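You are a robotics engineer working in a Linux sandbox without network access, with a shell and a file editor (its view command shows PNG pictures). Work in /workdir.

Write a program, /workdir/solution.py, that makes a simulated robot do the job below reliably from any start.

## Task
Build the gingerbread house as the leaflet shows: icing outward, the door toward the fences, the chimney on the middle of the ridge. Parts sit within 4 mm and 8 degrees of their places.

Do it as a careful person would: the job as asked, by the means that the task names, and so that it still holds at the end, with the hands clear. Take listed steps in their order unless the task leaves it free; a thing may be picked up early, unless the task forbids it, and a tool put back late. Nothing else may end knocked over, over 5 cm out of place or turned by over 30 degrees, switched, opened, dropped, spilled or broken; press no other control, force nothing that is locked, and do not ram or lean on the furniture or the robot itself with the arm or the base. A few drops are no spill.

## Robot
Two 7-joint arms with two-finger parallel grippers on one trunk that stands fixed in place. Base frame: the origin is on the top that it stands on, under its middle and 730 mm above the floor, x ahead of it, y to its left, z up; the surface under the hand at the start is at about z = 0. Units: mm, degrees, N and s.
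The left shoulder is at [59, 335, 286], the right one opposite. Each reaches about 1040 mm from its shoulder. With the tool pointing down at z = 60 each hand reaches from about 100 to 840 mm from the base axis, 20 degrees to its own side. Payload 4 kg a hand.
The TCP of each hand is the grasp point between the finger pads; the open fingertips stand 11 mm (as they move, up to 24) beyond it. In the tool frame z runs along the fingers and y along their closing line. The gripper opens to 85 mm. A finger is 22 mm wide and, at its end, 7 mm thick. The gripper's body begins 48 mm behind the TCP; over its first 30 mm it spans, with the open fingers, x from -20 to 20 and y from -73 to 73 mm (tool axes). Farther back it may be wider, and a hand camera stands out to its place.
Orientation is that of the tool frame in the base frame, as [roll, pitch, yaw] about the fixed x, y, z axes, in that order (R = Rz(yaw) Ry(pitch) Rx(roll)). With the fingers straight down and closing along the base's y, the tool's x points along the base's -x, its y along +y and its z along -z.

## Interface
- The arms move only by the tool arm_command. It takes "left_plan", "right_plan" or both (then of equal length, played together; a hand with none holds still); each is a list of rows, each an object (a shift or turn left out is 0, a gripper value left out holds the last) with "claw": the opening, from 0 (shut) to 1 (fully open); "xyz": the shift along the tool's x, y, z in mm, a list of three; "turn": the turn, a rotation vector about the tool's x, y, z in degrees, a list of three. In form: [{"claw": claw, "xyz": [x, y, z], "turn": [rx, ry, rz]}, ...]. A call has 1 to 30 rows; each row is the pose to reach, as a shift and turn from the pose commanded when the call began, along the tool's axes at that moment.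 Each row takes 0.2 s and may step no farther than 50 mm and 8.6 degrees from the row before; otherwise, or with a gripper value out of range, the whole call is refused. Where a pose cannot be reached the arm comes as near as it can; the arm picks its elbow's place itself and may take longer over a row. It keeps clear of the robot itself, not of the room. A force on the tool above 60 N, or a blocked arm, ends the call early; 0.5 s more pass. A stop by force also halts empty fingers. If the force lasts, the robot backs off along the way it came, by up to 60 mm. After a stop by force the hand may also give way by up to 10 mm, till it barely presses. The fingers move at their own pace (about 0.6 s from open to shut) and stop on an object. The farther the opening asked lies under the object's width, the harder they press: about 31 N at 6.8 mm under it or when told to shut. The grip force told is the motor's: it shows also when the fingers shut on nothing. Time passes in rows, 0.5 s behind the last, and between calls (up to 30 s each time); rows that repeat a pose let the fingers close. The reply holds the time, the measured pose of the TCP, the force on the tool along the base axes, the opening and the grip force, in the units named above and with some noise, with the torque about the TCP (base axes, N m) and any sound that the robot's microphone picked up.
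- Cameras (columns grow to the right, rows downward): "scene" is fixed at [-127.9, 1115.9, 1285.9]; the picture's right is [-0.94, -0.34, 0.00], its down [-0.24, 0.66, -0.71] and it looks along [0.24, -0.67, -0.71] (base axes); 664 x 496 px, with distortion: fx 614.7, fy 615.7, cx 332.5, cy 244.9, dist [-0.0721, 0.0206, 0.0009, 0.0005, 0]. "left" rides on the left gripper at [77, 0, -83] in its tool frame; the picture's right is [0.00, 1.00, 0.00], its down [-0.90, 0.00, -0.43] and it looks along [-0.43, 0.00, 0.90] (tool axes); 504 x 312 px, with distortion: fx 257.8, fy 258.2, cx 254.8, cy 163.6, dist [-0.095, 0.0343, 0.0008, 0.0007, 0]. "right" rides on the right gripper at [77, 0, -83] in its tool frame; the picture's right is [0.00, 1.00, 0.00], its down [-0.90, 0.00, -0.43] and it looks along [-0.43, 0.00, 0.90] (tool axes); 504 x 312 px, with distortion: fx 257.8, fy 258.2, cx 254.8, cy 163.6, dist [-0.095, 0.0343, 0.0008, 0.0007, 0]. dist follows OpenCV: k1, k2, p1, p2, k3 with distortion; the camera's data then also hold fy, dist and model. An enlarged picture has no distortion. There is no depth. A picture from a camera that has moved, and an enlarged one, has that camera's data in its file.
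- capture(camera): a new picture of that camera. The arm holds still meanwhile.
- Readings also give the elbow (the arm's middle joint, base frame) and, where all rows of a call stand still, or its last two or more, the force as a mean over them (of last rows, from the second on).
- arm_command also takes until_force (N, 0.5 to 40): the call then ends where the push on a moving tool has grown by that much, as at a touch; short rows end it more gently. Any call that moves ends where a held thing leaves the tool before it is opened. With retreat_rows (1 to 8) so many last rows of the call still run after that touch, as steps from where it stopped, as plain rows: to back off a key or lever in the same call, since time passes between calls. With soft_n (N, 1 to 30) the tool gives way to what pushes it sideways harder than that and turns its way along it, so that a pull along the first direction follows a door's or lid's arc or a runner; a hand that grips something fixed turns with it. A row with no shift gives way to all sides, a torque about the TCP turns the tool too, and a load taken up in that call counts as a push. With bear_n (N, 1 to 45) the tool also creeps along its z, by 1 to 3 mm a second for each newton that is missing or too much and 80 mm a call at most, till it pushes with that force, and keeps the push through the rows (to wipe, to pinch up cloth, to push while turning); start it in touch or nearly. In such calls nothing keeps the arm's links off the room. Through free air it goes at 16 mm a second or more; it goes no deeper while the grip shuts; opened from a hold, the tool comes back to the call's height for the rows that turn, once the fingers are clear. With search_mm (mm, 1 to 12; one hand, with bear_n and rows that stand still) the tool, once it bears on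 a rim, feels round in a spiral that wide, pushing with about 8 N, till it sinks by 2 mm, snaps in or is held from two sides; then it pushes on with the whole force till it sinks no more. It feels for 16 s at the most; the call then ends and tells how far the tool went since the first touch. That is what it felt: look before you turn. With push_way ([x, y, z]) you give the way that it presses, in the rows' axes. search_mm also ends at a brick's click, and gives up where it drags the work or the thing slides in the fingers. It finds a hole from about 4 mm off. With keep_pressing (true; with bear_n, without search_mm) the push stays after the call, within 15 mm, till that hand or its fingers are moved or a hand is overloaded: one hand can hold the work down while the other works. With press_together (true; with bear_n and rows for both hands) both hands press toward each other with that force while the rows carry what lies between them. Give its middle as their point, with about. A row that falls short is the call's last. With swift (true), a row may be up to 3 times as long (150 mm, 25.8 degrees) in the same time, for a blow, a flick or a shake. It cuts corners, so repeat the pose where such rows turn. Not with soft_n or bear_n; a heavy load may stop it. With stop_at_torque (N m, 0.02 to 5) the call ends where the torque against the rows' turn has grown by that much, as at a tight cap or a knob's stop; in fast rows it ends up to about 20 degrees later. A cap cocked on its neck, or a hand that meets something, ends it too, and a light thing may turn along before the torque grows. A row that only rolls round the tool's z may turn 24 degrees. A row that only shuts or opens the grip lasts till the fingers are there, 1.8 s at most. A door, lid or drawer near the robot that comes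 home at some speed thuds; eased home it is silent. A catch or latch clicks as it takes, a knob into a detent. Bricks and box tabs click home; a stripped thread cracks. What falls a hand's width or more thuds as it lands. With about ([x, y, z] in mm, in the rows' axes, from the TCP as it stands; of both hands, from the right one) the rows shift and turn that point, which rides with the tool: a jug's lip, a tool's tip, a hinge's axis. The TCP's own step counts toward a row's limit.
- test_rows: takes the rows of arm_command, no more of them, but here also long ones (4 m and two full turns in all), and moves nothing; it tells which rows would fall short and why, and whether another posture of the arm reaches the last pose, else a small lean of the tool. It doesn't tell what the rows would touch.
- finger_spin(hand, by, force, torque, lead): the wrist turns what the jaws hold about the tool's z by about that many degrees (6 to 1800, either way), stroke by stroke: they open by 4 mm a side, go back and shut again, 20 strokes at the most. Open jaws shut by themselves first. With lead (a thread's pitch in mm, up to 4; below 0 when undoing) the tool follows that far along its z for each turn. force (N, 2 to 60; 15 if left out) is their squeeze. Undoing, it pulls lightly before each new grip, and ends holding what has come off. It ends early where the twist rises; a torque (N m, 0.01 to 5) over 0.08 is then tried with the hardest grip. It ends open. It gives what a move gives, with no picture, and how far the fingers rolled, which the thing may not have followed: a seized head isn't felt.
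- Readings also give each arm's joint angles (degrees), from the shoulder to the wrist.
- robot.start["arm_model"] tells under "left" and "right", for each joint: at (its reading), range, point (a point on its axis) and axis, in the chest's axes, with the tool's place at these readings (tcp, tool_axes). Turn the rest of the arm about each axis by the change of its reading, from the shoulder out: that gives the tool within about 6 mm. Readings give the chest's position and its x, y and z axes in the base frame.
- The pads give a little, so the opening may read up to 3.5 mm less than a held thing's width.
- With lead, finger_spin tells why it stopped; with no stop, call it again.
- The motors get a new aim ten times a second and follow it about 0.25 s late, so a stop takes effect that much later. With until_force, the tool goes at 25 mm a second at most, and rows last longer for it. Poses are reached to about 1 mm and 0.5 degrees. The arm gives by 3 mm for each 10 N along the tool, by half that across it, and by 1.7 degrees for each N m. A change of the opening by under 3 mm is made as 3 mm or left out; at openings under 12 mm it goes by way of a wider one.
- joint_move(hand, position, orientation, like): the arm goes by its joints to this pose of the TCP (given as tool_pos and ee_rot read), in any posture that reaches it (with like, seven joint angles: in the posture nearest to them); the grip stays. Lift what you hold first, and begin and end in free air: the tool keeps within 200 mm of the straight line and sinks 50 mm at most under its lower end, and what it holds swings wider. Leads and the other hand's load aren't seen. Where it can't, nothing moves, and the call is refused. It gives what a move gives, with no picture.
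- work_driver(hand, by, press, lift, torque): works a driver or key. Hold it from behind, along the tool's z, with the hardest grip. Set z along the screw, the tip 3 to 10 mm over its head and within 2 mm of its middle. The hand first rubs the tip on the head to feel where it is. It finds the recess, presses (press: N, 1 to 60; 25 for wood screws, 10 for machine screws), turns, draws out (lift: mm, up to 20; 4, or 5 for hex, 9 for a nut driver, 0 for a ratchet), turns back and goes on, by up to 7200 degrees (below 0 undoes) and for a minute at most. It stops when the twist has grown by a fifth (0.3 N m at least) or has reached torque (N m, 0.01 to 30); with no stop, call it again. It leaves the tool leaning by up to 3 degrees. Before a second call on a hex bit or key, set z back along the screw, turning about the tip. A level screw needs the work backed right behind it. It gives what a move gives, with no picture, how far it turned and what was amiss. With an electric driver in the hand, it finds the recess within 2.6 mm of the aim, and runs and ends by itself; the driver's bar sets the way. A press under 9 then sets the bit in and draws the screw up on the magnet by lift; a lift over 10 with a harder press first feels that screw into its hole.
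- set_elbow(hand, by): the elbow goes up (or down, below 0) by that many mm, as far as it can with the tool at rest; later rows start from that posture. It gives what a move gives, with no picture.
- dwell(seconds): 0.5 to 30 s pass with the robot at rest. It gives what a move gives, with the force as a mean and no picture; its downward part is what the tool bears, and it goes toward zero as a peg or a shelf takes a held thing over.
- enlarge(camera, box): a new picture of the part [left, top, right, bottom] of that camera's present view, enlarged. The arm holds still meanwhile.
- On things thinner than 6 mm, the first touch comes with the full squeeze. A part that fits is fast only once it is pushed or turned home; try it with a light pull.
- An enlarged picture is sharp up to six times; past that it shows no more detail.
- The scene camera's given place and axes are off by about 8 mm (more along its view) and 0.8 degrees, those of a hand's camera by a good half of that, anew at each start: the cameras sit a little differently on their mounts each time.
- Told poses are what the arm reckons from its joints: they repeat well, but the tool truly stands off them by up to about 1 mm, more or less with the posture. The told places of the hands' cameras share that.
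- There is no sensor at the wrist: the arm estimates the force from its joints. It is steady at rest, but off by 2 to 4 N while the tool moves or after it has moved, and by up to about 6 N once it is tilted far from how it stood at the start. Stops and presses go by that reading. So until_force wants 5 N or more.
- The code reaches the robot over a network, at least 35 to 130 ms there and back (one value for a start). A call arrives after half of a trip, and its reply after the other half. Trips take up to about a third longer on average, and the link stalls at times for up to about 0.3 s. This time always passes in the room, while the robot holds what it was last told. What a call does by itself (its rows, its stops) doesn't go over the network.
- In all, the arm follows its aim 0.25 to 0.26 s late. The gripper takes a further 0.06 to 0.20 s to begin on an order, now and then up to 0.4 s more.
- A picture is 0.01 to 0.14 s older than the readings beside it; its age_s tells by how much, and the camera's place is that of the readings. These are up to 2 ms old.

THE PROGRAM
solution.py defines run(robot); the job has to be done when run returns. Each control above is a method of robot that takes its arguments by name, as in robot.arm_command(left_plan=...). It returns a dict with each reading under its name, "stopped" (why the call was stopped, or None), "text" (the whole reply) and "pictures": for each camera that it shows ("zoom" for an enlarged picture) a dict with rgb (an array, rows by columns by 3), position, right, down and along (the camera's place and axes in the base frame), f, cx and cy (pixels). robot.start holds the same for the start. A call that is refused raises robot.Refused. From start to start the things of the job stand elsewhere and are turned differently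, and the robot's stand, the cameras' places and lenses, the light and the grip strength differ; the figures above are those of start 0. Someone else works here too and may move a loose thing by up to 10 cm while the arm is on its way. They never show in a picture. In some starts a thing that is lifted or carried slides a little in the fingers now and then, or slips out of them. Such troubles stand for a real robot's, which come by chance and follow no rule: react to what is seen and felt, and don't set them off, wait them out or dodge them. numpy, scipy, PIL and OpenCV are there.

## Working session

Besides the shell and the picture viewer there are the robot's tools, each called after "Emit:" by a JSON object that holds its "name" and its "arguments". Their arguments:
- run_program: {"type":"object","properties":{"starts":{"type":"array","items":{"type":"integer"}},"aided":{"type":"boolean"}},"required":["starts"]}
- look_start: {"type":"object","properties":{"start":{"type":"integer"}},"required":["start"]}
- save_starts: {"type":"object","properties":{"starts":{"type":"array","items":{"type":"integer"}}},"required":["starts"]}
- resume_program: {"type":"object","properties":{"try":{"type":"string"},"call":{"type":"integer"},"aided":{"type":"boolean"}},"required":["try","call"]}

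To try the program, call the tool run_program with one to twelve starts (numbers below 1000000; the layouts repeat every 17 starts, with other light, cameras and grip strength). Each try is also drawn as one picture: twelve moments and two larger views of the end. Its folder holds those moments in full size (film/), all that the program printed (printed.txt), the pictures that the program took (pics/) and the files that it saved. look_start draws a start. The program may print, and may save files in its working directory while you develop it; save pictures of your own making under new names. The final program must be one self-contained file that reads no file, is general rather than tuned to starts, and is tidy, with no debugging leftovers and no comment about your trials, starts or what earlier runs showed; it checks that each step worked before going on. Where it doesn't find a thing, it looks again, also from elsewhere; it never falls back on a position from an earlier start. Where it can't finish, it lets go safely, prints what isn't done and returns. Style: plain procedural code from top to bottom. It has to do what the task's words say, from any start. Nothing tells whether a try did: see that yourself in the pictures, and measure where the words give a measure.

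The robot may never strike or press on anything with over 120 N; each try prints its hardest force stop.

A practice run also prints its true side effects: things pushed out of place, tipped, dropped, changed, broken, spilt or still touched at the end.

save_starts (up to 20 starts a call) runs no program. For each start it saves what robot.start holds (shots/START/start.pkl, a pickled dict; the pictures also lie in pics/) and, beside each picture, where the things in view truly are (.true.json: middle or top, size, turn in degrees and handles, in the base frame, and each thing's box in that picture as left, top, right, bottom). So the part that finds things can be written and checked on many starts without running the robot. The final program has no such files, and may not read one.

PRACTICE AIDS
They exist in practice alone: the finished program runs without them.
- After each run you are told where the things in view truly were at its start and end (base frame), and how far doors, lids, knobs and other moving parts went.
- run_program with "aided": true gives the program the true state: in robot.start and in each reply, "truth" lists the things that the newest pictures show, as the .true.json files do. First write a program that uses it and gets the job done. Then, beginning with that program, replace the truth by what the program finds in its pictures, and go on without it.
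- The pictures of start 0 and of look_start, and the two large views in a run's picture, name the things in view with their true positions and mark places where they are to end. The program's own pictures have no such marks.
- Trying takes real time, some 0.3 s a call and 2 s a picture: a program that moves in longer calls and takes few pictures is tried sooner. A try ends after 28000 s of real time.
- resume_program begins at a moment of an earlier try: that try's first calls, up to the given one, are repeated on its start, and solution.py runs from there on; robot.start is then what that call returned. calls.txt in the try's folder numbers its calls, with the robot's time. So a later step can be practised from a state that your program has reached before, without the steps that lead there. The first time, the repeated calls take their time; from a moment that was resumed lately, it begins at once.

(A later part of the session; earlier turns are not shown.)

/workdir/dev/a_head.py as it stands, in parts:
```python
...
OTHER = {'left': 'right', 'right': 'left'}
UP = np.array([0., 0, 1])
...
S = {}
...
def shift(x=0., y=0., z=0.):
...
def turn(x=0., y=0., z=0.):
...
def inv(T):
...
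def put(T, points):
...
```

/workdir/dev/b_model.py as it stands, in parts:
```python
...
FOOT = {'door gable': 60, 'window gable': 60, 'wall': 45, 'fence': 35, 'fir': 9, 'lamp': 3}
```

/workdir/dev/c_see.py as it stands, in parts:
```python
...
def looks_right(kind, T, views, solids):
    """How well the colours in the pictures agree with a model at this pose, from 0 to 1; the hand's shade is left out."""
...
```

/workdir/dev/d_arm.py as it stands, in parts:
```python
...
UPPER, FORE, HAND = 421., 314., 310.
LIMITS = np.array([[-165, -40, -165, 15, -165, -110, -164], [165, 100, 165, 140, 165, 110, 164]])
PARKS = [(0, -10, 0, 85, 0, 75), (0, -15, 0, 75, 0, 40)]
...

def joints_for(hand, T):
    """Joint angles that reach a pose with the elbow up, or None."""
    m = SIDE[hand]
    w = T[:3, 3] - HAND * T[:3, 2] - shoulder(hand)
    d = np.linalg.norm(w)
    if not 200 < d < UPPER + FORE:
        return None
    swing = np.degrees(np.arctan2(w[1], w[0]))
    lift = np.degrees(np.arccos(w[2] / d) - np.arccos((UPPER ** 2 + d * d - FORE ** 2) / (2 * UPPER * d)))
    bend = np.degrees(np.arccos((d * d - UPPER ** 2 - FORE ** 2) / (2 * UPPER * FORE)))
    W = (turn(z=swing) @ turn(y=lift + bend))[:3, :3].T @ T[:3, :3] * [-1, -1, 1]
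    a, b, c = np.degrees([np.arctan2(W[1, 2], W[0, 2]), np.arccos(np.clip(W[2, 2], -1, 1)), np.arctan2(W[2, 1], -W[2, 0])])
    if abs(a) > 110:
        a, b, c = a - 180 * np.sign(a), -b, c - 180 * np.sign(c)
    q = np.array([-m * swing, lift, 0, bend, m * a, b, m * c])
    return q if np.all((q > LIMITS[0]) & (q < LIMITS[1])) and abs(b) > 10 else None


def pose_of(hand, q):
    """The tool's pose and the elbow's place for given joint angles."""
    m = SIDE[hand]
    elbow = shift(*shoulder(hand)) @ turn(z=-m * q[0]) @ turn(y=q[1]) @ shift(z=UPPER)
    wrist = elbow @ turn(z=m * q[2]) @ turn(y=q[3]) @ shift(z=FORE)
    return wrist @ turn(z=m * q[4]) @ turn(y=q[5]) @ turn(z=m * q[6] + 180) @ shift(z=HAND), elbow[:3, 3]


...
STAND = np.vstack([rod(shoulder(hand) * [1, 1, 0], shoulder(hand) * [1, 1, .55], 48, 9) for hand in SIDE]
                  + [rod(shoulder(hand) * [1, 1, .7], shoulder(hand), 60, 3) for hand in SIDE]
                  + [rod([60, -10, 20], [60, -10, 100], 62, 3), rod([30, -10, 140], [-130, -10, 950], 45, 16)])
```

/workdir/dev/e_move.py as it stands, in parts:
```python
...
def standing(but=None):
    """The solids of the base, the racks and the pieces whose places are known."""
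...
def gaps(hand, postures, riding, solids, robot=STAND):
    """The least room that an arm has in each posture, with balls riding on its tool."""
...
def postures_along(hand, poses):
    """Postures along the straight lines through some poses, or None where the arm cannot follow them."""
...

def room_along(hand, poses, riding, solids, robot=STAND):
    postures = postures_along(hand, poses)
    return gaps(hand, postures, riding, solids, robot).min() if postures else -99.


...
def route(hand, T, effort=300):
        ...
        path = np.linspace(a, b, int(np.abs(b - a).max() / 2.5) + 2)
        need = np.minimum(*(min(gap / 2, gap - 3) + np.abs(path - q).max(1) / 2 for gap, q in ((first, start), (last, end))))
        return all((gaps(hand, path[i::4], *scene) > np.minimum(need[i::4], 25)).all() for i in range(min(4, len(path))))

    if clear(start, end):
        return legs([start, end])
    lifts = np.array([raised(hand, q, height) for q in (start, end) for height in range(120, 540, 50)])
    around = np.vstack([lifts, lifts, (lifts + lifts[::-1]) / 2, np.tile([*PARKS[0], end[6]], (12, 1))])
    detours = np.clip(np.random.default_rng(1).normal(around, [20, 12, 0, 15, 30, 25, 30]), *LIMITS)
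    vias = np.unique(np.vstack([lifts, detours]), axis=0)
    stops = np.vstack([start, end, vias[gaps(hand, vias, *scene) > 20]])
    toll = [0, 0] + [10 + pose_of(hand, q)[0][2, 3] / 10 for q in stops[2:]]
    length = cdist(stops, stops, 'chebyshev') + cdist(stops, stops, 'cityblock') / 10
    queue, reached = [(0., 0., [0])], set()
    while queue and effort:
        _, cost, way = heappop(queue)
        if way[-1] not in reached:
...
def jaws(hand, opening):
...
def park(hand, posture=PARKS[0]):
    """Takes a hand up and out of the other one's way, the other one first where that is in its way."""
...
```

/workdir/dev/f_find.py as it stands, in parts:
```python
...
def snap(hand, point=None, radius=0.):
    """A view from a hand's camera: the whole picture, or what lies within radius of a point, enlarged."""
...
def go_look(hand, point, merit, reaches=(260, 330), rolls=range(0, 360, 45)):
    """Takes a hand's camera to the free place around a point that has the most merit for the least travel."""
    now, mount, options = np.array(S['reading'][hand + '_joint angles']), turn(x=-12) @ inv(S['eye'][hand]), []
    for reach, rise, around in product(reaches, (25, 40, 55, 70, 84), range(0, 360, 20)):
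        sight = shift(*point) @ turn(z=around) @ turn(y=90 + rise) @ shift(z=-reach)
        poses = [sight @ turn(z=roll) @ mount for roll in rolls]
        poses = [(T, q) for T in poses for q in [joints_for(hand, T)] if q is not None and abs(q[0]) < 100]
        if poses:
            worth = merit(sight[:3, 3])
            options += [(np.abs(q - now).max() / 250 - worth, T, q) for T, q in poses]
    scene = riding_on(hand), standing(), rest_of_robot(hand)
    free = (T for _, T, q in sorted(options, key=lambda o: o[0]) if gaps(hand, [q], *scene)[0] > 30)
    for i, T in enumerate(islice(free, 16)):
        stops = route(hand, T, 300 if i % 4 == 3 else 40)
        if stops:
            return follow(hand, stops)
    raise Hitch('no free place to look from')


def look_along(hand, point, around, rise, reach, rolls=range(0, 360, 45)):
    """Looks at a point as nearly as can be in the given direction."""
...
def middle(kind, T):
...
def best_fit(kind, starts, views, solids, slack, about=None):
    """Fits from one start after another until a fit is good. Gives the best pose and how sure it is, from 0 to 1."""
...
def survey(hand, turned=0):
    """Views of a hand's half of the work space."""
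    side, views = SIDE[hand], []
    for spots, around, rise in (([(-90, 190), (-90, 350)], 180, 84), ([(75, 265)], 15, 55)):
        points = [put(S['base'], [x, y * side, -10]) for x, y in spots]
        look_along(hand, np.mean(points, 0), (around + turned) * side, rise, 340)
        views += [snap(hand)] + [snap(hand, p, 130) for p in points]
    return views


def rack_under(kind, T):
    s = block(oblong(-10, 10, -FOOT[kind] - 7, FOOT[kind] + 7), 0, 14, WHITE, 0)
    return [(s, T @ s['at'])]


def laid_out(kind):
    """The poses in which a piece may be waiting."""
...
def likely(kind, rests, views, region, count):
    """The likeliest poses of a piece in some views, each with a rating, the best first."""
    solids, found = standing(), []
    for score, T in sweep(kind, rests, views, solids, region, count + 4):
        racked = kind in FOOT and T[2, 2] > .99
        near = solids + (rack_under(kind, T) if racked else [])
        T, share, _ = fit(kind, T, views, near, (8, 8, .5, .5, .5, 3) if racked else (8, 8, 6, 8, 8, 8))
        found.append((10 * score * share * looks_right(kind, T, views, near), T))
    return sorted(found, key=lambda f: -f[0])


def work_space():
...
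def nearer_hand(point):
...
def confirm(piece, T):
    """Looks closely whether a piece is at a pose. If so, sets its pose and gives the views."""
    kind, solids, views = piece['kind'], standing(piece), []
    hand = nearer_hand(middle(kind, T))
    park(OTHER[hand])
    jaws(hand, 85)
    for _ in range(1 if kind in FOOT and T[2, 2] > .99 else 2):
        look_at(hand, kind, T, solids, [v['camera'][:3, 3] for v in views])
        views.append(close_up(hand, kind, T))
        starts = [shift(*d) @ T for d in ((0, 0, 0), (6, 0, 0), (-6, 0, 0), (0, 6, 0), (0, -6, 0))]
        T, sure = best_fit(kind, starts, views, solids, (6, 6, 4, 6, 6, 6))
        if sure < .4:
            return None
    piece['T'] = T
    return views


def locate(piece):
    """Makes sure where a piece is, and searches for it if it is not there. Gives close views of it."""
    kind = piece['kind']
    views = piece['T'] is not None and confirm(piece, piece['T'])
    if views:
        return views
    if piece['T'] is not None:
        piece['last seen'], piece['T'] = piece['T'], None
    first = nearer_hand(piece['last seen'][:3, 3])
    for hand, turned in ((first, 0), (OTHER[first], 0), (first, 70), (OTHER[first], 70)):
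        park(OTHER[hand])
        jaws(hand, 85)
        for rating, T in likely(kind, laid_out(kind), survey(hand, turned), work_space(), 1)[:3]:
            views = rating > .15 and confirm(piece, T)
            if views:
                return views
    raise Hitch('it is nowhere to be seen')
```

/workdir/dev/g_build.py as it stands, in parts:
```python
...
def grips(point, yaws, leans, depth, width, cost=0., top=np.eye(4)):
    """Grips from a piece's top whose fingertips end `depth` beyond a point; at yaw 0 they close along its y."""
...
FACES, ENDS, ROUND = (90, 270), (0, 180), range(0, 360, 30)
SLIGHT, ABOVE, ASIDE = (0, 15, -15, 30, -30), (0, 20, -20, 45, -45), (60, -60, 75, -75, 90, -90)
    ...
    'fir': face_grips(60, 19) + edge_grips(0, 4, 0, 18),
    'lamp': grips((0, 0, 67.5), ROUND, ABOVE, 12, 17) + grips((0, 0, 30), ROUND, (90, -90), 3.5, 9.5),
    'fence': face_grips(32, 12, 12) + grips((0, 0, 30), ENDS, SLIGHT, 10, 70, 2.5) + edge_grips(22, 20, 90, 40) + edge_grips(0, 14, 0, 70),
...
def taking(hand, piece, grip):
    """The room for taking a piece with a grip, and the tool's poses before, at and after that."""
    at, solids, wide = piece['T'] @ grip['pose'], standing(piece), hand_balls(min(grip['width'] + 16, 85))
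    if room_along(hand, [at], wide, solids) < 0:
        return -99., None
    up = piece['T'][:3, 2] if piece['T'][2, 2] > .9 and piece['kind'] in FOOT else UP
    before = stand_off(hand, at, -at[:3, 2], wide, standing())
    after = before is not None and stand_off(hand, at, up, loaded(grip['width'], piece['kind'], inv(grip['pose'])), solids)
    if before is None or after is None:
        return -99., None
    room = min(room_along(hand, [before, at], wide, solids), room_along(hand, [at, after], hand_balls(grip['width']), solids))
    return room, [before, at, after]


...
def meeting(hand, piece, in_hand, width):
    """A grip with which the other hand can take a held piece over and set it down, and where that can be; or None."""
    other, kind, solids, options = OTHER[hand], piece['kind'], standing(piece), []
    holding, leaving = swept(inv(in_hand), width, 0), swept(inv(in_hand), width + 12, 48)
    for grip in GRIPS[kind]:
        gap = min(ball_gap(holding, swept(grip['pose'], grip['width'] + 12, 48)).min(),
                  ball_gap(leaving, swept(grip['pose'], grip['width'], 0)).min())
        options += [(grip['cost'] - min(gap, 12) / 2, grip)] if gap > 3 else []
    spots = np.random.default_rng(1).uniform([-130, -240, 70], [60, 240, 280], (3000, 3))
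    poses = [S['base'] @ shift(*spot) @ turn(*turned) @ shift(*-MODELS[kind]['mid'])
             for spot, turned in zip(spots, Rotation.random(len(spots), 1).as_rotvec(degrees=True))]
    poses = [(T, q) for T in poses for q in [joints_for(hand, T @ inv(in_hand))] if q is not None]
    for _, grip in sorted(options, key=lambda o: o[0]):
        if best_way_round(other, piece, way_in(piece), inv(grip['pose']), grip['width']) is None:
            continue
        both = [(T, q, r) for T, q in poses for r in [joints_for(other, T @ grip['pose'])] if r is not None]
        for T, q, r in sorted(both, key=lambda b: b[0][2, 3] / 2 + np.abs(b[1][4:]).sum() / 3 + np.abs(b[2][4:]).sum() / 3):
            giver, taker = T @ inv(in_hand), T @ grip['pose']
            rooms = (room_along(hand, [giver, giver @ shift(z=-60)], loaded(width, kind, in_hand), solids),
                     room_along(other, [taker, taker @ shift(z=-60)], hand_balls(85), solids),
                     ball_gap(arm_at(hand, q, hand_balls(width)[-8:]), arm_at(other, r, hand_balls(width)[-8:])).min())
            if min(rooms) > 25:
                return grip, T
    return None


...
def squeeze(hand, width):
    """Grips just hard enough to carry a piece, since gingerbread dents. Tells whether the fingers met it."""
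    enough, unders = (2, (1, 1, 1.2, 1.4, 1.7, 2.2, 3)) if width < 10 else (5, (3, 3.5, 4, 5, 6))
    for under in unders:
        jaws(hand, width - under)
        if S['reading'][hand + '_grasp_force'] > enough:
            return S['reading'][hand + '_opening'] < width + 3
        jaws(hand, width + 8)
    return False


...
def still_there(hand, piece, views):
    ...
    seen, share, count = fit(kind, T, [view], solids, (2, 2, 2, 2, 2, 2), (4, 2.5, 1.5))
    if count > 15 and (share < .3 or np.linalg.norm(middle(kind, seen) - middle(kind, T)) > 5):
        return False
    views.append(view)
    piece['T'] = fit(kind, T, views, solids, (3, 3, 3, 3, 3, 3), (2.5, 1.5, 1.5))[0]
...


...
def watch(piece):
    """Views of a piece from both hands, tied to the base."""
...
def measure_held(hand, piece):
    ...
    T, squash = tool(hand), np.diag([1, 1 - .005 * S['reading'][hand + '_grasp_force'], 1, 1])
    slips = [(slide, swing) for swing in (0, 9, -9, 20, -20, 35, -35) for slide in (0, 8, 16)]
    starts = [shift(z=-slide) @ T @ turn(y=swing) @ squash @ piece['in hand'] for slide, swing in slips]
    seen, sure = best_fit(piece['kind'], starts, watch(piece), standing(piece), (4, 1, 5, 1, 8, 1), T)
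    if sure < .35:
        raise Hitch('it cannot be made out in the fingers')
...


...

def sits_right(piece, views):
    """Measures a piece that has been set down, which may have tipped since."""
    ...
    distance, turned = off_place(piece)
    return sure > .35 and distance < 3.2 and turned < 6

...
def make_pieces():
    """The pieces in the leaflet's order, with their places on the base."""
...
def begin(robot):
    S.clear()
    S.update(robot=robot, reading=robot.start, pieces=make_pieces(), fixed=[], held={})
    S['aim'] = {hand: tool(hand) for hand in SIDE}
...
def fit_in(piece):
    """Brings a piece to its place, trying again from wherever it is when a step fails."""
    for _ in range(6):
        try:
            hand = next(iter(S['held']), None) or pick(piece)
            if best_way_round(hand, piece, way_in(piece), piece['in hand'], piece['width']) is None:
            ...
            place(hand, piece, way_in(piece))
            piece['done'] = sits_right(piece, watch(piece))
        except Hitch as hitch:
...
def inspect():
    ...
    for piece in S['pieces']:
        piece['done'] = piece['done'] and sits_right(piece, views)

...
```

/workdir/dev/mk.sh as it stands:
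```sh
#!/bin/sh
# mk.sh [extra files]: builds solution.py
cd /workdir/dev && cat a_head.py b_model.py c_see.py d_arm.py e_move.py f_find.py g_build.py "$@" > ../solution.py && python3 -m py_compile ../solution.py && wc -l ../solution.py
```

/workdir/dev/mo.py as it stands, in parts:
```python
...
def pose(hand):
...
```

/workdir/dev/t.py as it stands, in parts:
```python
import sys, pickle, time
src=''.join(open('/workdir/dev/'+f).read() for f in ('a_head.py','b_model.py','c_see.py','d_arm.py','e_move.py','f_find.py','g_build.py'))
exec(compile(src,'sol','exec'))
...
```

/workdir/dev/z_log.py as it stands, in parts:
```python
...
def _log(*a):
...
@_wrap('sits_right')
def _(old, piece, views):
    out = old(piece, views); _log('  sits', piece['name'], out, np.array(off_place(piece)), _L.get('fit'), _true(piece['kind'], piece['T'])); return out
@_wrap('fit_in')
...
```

View /tmp/m.png

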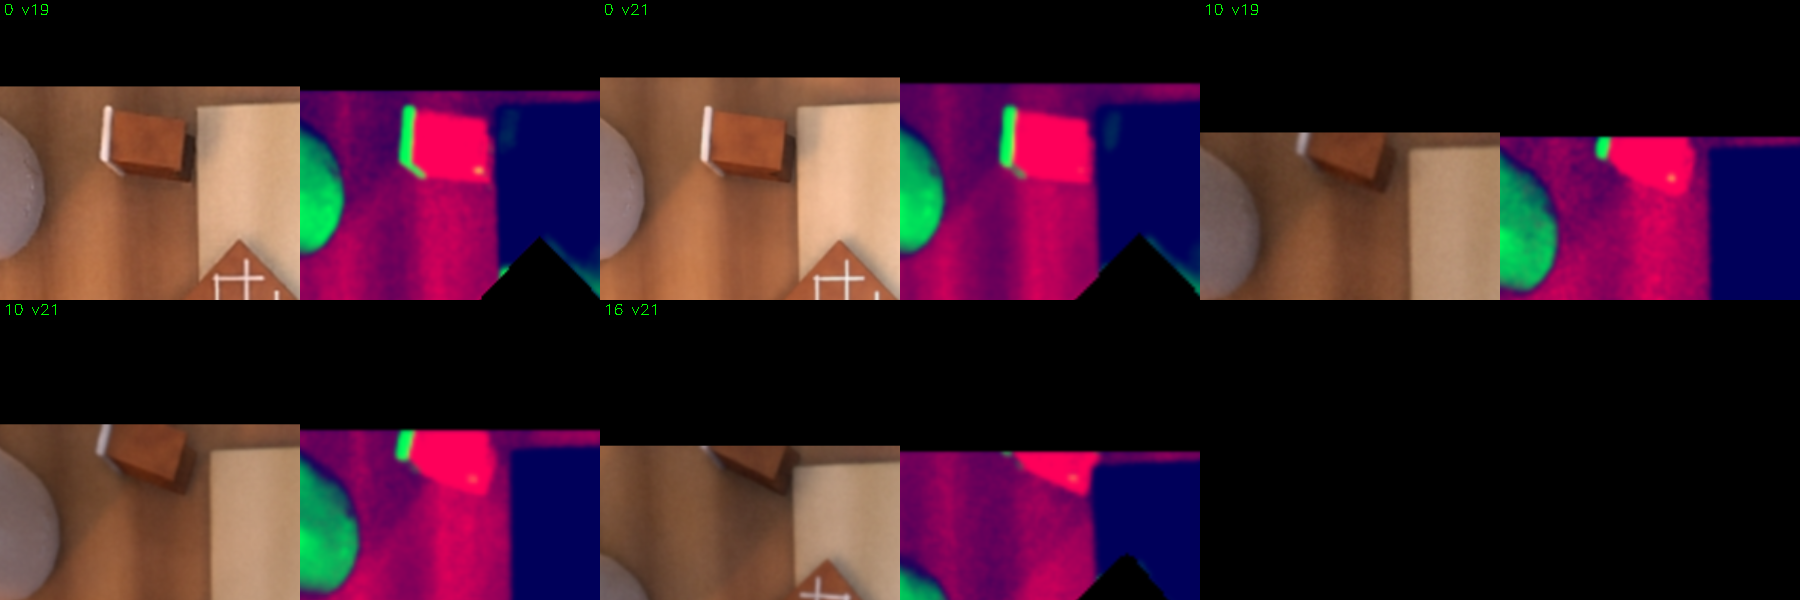

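```bash
cd /workdir/dev; python3 - <<'EOF'
def sub(f,a,b,n=1):
    s=open(f).read(); assert s.count(a)>=1,(f,a); open(f,'w').write(s.replace(a,b) if n==0 else s.replace(a,b,n))
sub('d_arm.py',"LIMITS = np.array([[-165, -40, -165, 15, -165, -110, -164], [165, 100, 165, 140, 165, 110, 164]])","LIMITS = np.array([[-168, -40, -168, 12, -168, -113, -168], [168, 100, 168, 143, 168, 113, 168]])")
sub('d_arm.py',"    return q if np.all((q > LIMITS[0]) & (q < LIMITS[1])) and abs(b) > 10 else None\n",'''    return q if leeway(q) > 0 else None
''')
sub('d_arm.py',"def joints_for(hand, T):",'''def leeway(q):
    """How far joint angles stay from their limits and from a straight wrist."""
    return min((q - LIMITS[0]).min(), (LIMITS[1] - q).min(), np.abs(q[..., 5]).min() - 8)


def joints_for(hand, T):''')
sub('e_move.py',"""    postures = postures_along(hand, poses)
    return gaps(hand, postures, riding, solids, robot).min() if postures else -99.
""","""    \"\"\"The least room along the straight lines through some poses; a joint near its limit counts as little room.\"\"\"
    postures = postures_along(hand, poses)
    return min(gaps(hand, postures, riding, solids).min(), 2 * leeway(np.array(postures)) - 2) if postures else -99.
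""")
sub('e_move.py',"def room_along(hand, poses, riding, solids, robot=STAND):","def room_along(hand, poses, riding, solids):")
sub('e_move.py',"np.random.default_rng(1).normal(","S['dice'].normal(")
sub('g_build.py',"    S.update(robot=robot, reading=robot.start, pieces=make_pieces(), fixed=[], held={})","    S.update(robot=robot, reading=robot.start, pieces=make_pieces(), fixed=[], held={}, dice=np.random.default_rng(1))")
sub('g_build.py',"""    spots = np.random.default_rng(1).uniform([-130, -240, 70], [60, 240, 280], (3000, 3))""","""    spots = S['dice'].uniform([-130, -240, 70], [60, 240, 280], (3000, 3))""")
sub('g_build.py',"Rotation.random(len(spots), 1)","Rotation.random(len(spots), S['dice'])")
sub('g_build.py',"for q in [joints_for(hand, T @ inv(in_hand))] if q is not None]","for q in [forward(hand, T @ inv(in_hand))] if q is not None]")
sub('g_build.py',"for r in [joints_for(other, T @ grip['pose'])] if r is not None]","for r in [forward(other, T @ grip['pose'])] if r is not None]")
sub('d_arm.py',"def pose_of(hand, q):",'''def forward(hand, T):
    """Joint angles that reach a pose without swinging the elbow back toward the camera's pole, or None."""
    q = joints_for(hand, T)
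    return q if q is not None and abs(q[0]) < 100 and leeway(q) > 3 else None


def pose_of(hand, q):''')
sub('f_find.py',"for q in [joints_for(hand, T)] if q is not None and abs(q[0]) < 100]","for q in [forward(hand, T)] if q is not None]")
sub('f_find.py',"    for _ in range(1 if kind in FOOT and T[2, 2] > .99 else 2):\n","    for _ in range(2):\n")
sub('f_find.py',"""    for spots, around, rise in (([(-90, 190), (-90, 350)], 180, 84), ([(75, 265)], 15, 55)):
        points = [put(S['base'], [x, y * side, -10]) for x, y in spots]
        look_along(hand, np.mean(points, 0), (around + turned) * side, rise, 340)
        views += [snap(hand)] + [snap(hand, p, 130) for p in points]
""","""    for x, y, around, rise in ((-100, 180, 180, 84), (-110, 370, 180, 84), (75, 265, 15, 55)):
        point = put(S['base'], [x, y * side, -10])
        look_along(hand, point, (around + turned) * side, rise, 340)
        views += [snap(hand), snap(hand, point, 130)]
""")
sub('f_find.py',"""    first = nearer_hand(piece['last seen'][:3, 3])
    for hand, turned in ((first, 0), (OTHER[first], 0), (first, 70), (OTHER[first], 70)):
        park(OTHER[hand])
        jaws(hand, 85)
        for rating, T in likely(kind, laid_out(kind), survey(hand, turned), work_space(), 1)[:3]:
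            views = rating > .15 and confirm(piece, T)
            if views:
                return views
""","""    first, found = nearer_hand(piece['last seen'][:3, 3]), []
    for hand, turned, enough in ((first, 0, 1.5), (OTHER[first], 0, .5), (first, 70, .5), (OTHER[first], 70, .15)):
        park(OTHER[hand])
        jaws(hand, 85)
        found = sorted(found + likely(kind, laid_out(kind), survey(hand, turned), work_space(), 1), key=lambda f: -f[0])
        for _ in range(3):
            views = found and found[0][0] > enough and confirm(piece, found.pop(0)[1])
            if views:
                return views
""")
sub('g_build.py',"""    if count > 15 and (share < .3 or np.linalg.norm(middle(kind, seen) - middle(kind, T)) > 5):
        return False
""","""    gone = share < .3 or np.linalg.norm(middle(kind, seen) - middle(kind, T)) > 5 or looks_right(kind, T, [view], solids) < .1
    if gone and count > 15 and not upright(kind, T):
        return False
""")
sub('g_build.py',"""    \"\"\"Sees from where the hand is that a piece has not been moved, and refines its pose.\"\"\"""","""    \"\"\"Sees from where the hand is that a loose piece has not been moved, and refines its pose.\"\"\"""")
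sub('f_find.py',"def rack_under(kind, T):",'''def upright(kind, T):
    """Whether a piece stands in a rack or a slot."""
    return kind in FOOT and T[2, 2] > .98


def rack_under(kind, T):''')
sub('f_find.py',"racked = kind in FOOT and T[2, 2] > .99","racked = upright(kind, T)")
sub('g_build.py',"if piece['T'][2, 2] > .9 and piece['kind'] in FOOT else UP","if upright(piece['kind'], piece['T']) else UP")
sub('g_build.py',"""    slips = [(slide, swing) for swing in (0, 9, -9, 20, -20, 35, -35) for slide in (0, 8, 16)]
    starts = [shift(z=-slide) @ T @ turn(y=swing) @ squash @ piece['in hand'] for slide, swing in slips]
    seen, sure = best_fit(piece['kind'], starts, watch(piece), standing(piece), (4, 1, 5, 1, 8, 1), T)
""","""    pads, roll = T @ shift(z=12), 6 if piece['kind'] == 'lamp' else 1.5
    slips = [(slide, swing) for swing in (0, 9, -9, 20, -20, 35, -35) for slide in (0, 8, 16)]
    starts = [shift(z=-slide) @ pads @ turn(y=swing) @ shift(z=-12) @ squash @ piece['in hand'] for slide, swing in slips]
    seen, sure = best_fit(piece['kind'], starts, watch(piece), standing(piece), (4, 1, 5, roll, 8, roll), pads)
""")
sub('g_build.py',"grips((0, 0, 67.5), ROUND, ABOVE, 12, 17)","grips((0, 0, 67.3), ROUND, (0, -20, -45), 12, 17)")
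sub('g_build.py',"(2, (1, 1, 1.2, 1.4, 1.7, 2.2, 3))","(2, (.8, 1, 1, 1.2, 1.4, 1.7, 2.2, 3))")
sub('g_build.py',"""    \"\"\"Measures a piece that has been set down, which may have tipped since.\"\"\"""","""    \"\"\"Measures a piece that has been set down, which may have tipped since, and judges it with mm to spare.\"\"\"""")
sub('g_build.py',"def sits_right(piece, views):","def sits_right(piece, views, spare):")
sub('g_build.py',"return sure > .35 and distance < 3.2 and turned < 6","return sure > .35 and distance < 4 - spare and turned < 8 - 2 * spare")
sub('g_build.py',"    for _ in range(6):\n        try:\n            hand = next(","    for attempt in range(8):\n        try:\n            hand = next(")
sub('g_build.py',"sits_right(piece, watch(piece))","sits_right(piece, watch(piece), 1.7 if attempt < 2 else 1)")
sub('g_build.py',"piece['done'] and sits_right(piece, views)","piece['done'] and sits_right(piece, views, .7)")
sub('z_log.py',"def _(old, piece, views):\n    out = old(piece, views); _log('  sits'","def _(old, piece, views, spare):\n    out = old(piece, views, spare); _log('  sits'")
EOF
grep -h "  sits" ../runs/016_start*/log.txt | sed 's/left //;s/right //' | awk '{k=$3; for(i=4;i<=NF;i++) if($i ~ /^\[/){v=$i; break}; gsub(/\[/,"",v); a[k]=a[k]" "v} END{for(k in a) print k, a[k]}' | cut -c1-420; (python3 mock.py 0 5 1 > /tmp/a.txt &  python3 mock.py 10 16 11 > /tmp/b.txt; wait); cat /tmp/a.txt /tmp/b.txt | sed 's/.*\( chimney \)/\1/' | cut -c1-600
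```

```text
fir  1. 1. 1.3 0.8 0.8 1.1 0.9 0.8 0.7 0.5 1. 0.7 0.8 0.2 0.8 1.2 0.7 0.6
window  0.3 0.4 0.2 0.4 1.1 1.1 0.2 0.6 0.8 2.9 3. 0.4 0.7 0.7 1. 0.6 0.5 0.5 0.7 0.5 0.6 1.2 0.5 0.8 1.2 0.6 2.5
fence  1.6 0.6 1.2 0.8 0.1 0.7 0.5 0.7 0.5 0.6 0.9 1.
chimney  1.6 2. 0.7 1.3 1.5 0.6 2.1 0.8 1.9
wall  0.6 0.7 0.6 0.5 1.6 1.1 0.5 0.4 1. 1.2 1.1 1.1 0.7 0.6 1. 0.7 1.1 0.9 1.2 0.6 1.2 0.7 2. 0.6 1.2 0.9 0.6 1. 0.9 0.8 0.8 0.9 1.1 0.6 1.5 1. 2.5 0.7 0.7 1.7 1.2 0.7 0.7 0.5 1.6 1.1 0.7 0.6 0.6 0.8 0.7 1.1 0.6 1.1
lamp  1.3 1.2 0.3 0.6 0.5 0.5
roof  0.9 0.5 0.6 0.9 0.8 0.6 0.4 0.3 0.9 3.2 1.4 0.1 1.3 0.6 0.5 0.9 0.5 1. 0.9 0.7 0.9 1.1 1.8 2.7 0.6 0.9 1.3 0.9 1.6 2.9
door  0.4 0.5 0.5 0.5 1.1 1. 0.8 0.9 1.8 0.6 0.8 1. 0.9 0.4 0.7 0.4 0.6 0.7 0.6 0.5 0.5 1.9 1. 0.8 1. 1.1 1.6
== 0 sim 82+609 s, 244 moves, cpu 42 s []
 chimney r w26 lean100 yaw-8 room9 HANDOVER at [389. 170. 261.] w34 lean0/31; left fir l w7 lean0 yaw-90 room21/11; right fir r w7 lean0 yaw90 room20/11; lamp r w17 lean20 yaw60 room8/9; left fence l w70 lean0 yaw-0 room6/6; right fence r w70 lean0 yaw180 room6/6;
== 5 sim 88+630 s, 243 moves, cpu 41 s []
 chimney r w47 lean90 yaw-45 room2 HANDOVER at [ 338. -187.  171.] w28 lean45/7; left fir l w7 lean15 yaw90 room11/6; right fir l w7 lean15 yaw90 room25/13; lamp r w17 lean20 yaw-0 room11/5; left fence l w70 lean0 yaw-0 room6/6; right fence r w7 lean0 yaw-90 room6/5;
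== 1 sim 82+565 s, 231 moves, cpu 25 s []
 chimney l w28 lean0 yaw-33 room8/15; left fir l w7 lean0 yaw-90 room21/11; right fir r w7 lean0 yaw90 room20/11; lamp r w17 lean20 yaw60 room8/9; left fence l w70 lean0 yaw-0 room6/6; right fence r w70 lean0 yaw180 room6/6;
== 10 sim 83+583 s, 238 moves, cpu 28 s []
 chimney r w28 lean60 yaw160 room9/15; left fir l w7 lean0 yaw-90 room21/11; right fir r w7 lean0 yaw90 room20/11; lamp r w17 lean20 yaw60 room8/9; left fence l w70 lean0 yaw-0 room6/6; right fence r w70 lean0 yaw180 room6/6;
== 16 sim 79+626 s, 248 moves, cpu 36 s []
 chimney l w26 lean120 yaw-25 room8 HANDOVER at [251.  23. 292.] w34 lean0/21; left fir l w7 lean0 yaw-90 room20/11; right fir r w7 lean0 yaw-90 room20/11; lamp r w17 lean20 yaw60 room12/9; left fence l w70 lean0 yaw180 room6/6; right fence r w7 lean15 yaw90 room4/4;
== 11 sim 89+592 s, 234 moves, cpu 25 s []
 chimney l w34 lean20 yaw-70 room19/19; left fir r w7 lean15 yaw-90 room26/13; right fir r w7 lean15 yaw-90 room9/6; lamp r w17 lean20 yaw-0 room9/9; left fence l w70 lean0 yaw180 room6/6; right fence r w70 lean0 yaw-0 room6/6;
```

```bash
cd /workdir/dev; ./mk.sh z_log.py; grep -n "def sits_right\|def forward\|def upright\|def leeway" ../solution.py; df -h /workdir | tail -1
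```

```text
1736 ../solution.py
632:def leeway(q):
655:def forward(hand, T):
1073:def upright(kind, T):
1522:def sits_right(piece, views, spare):
/dev/vda        252G  3.8G   78G   5% /
```

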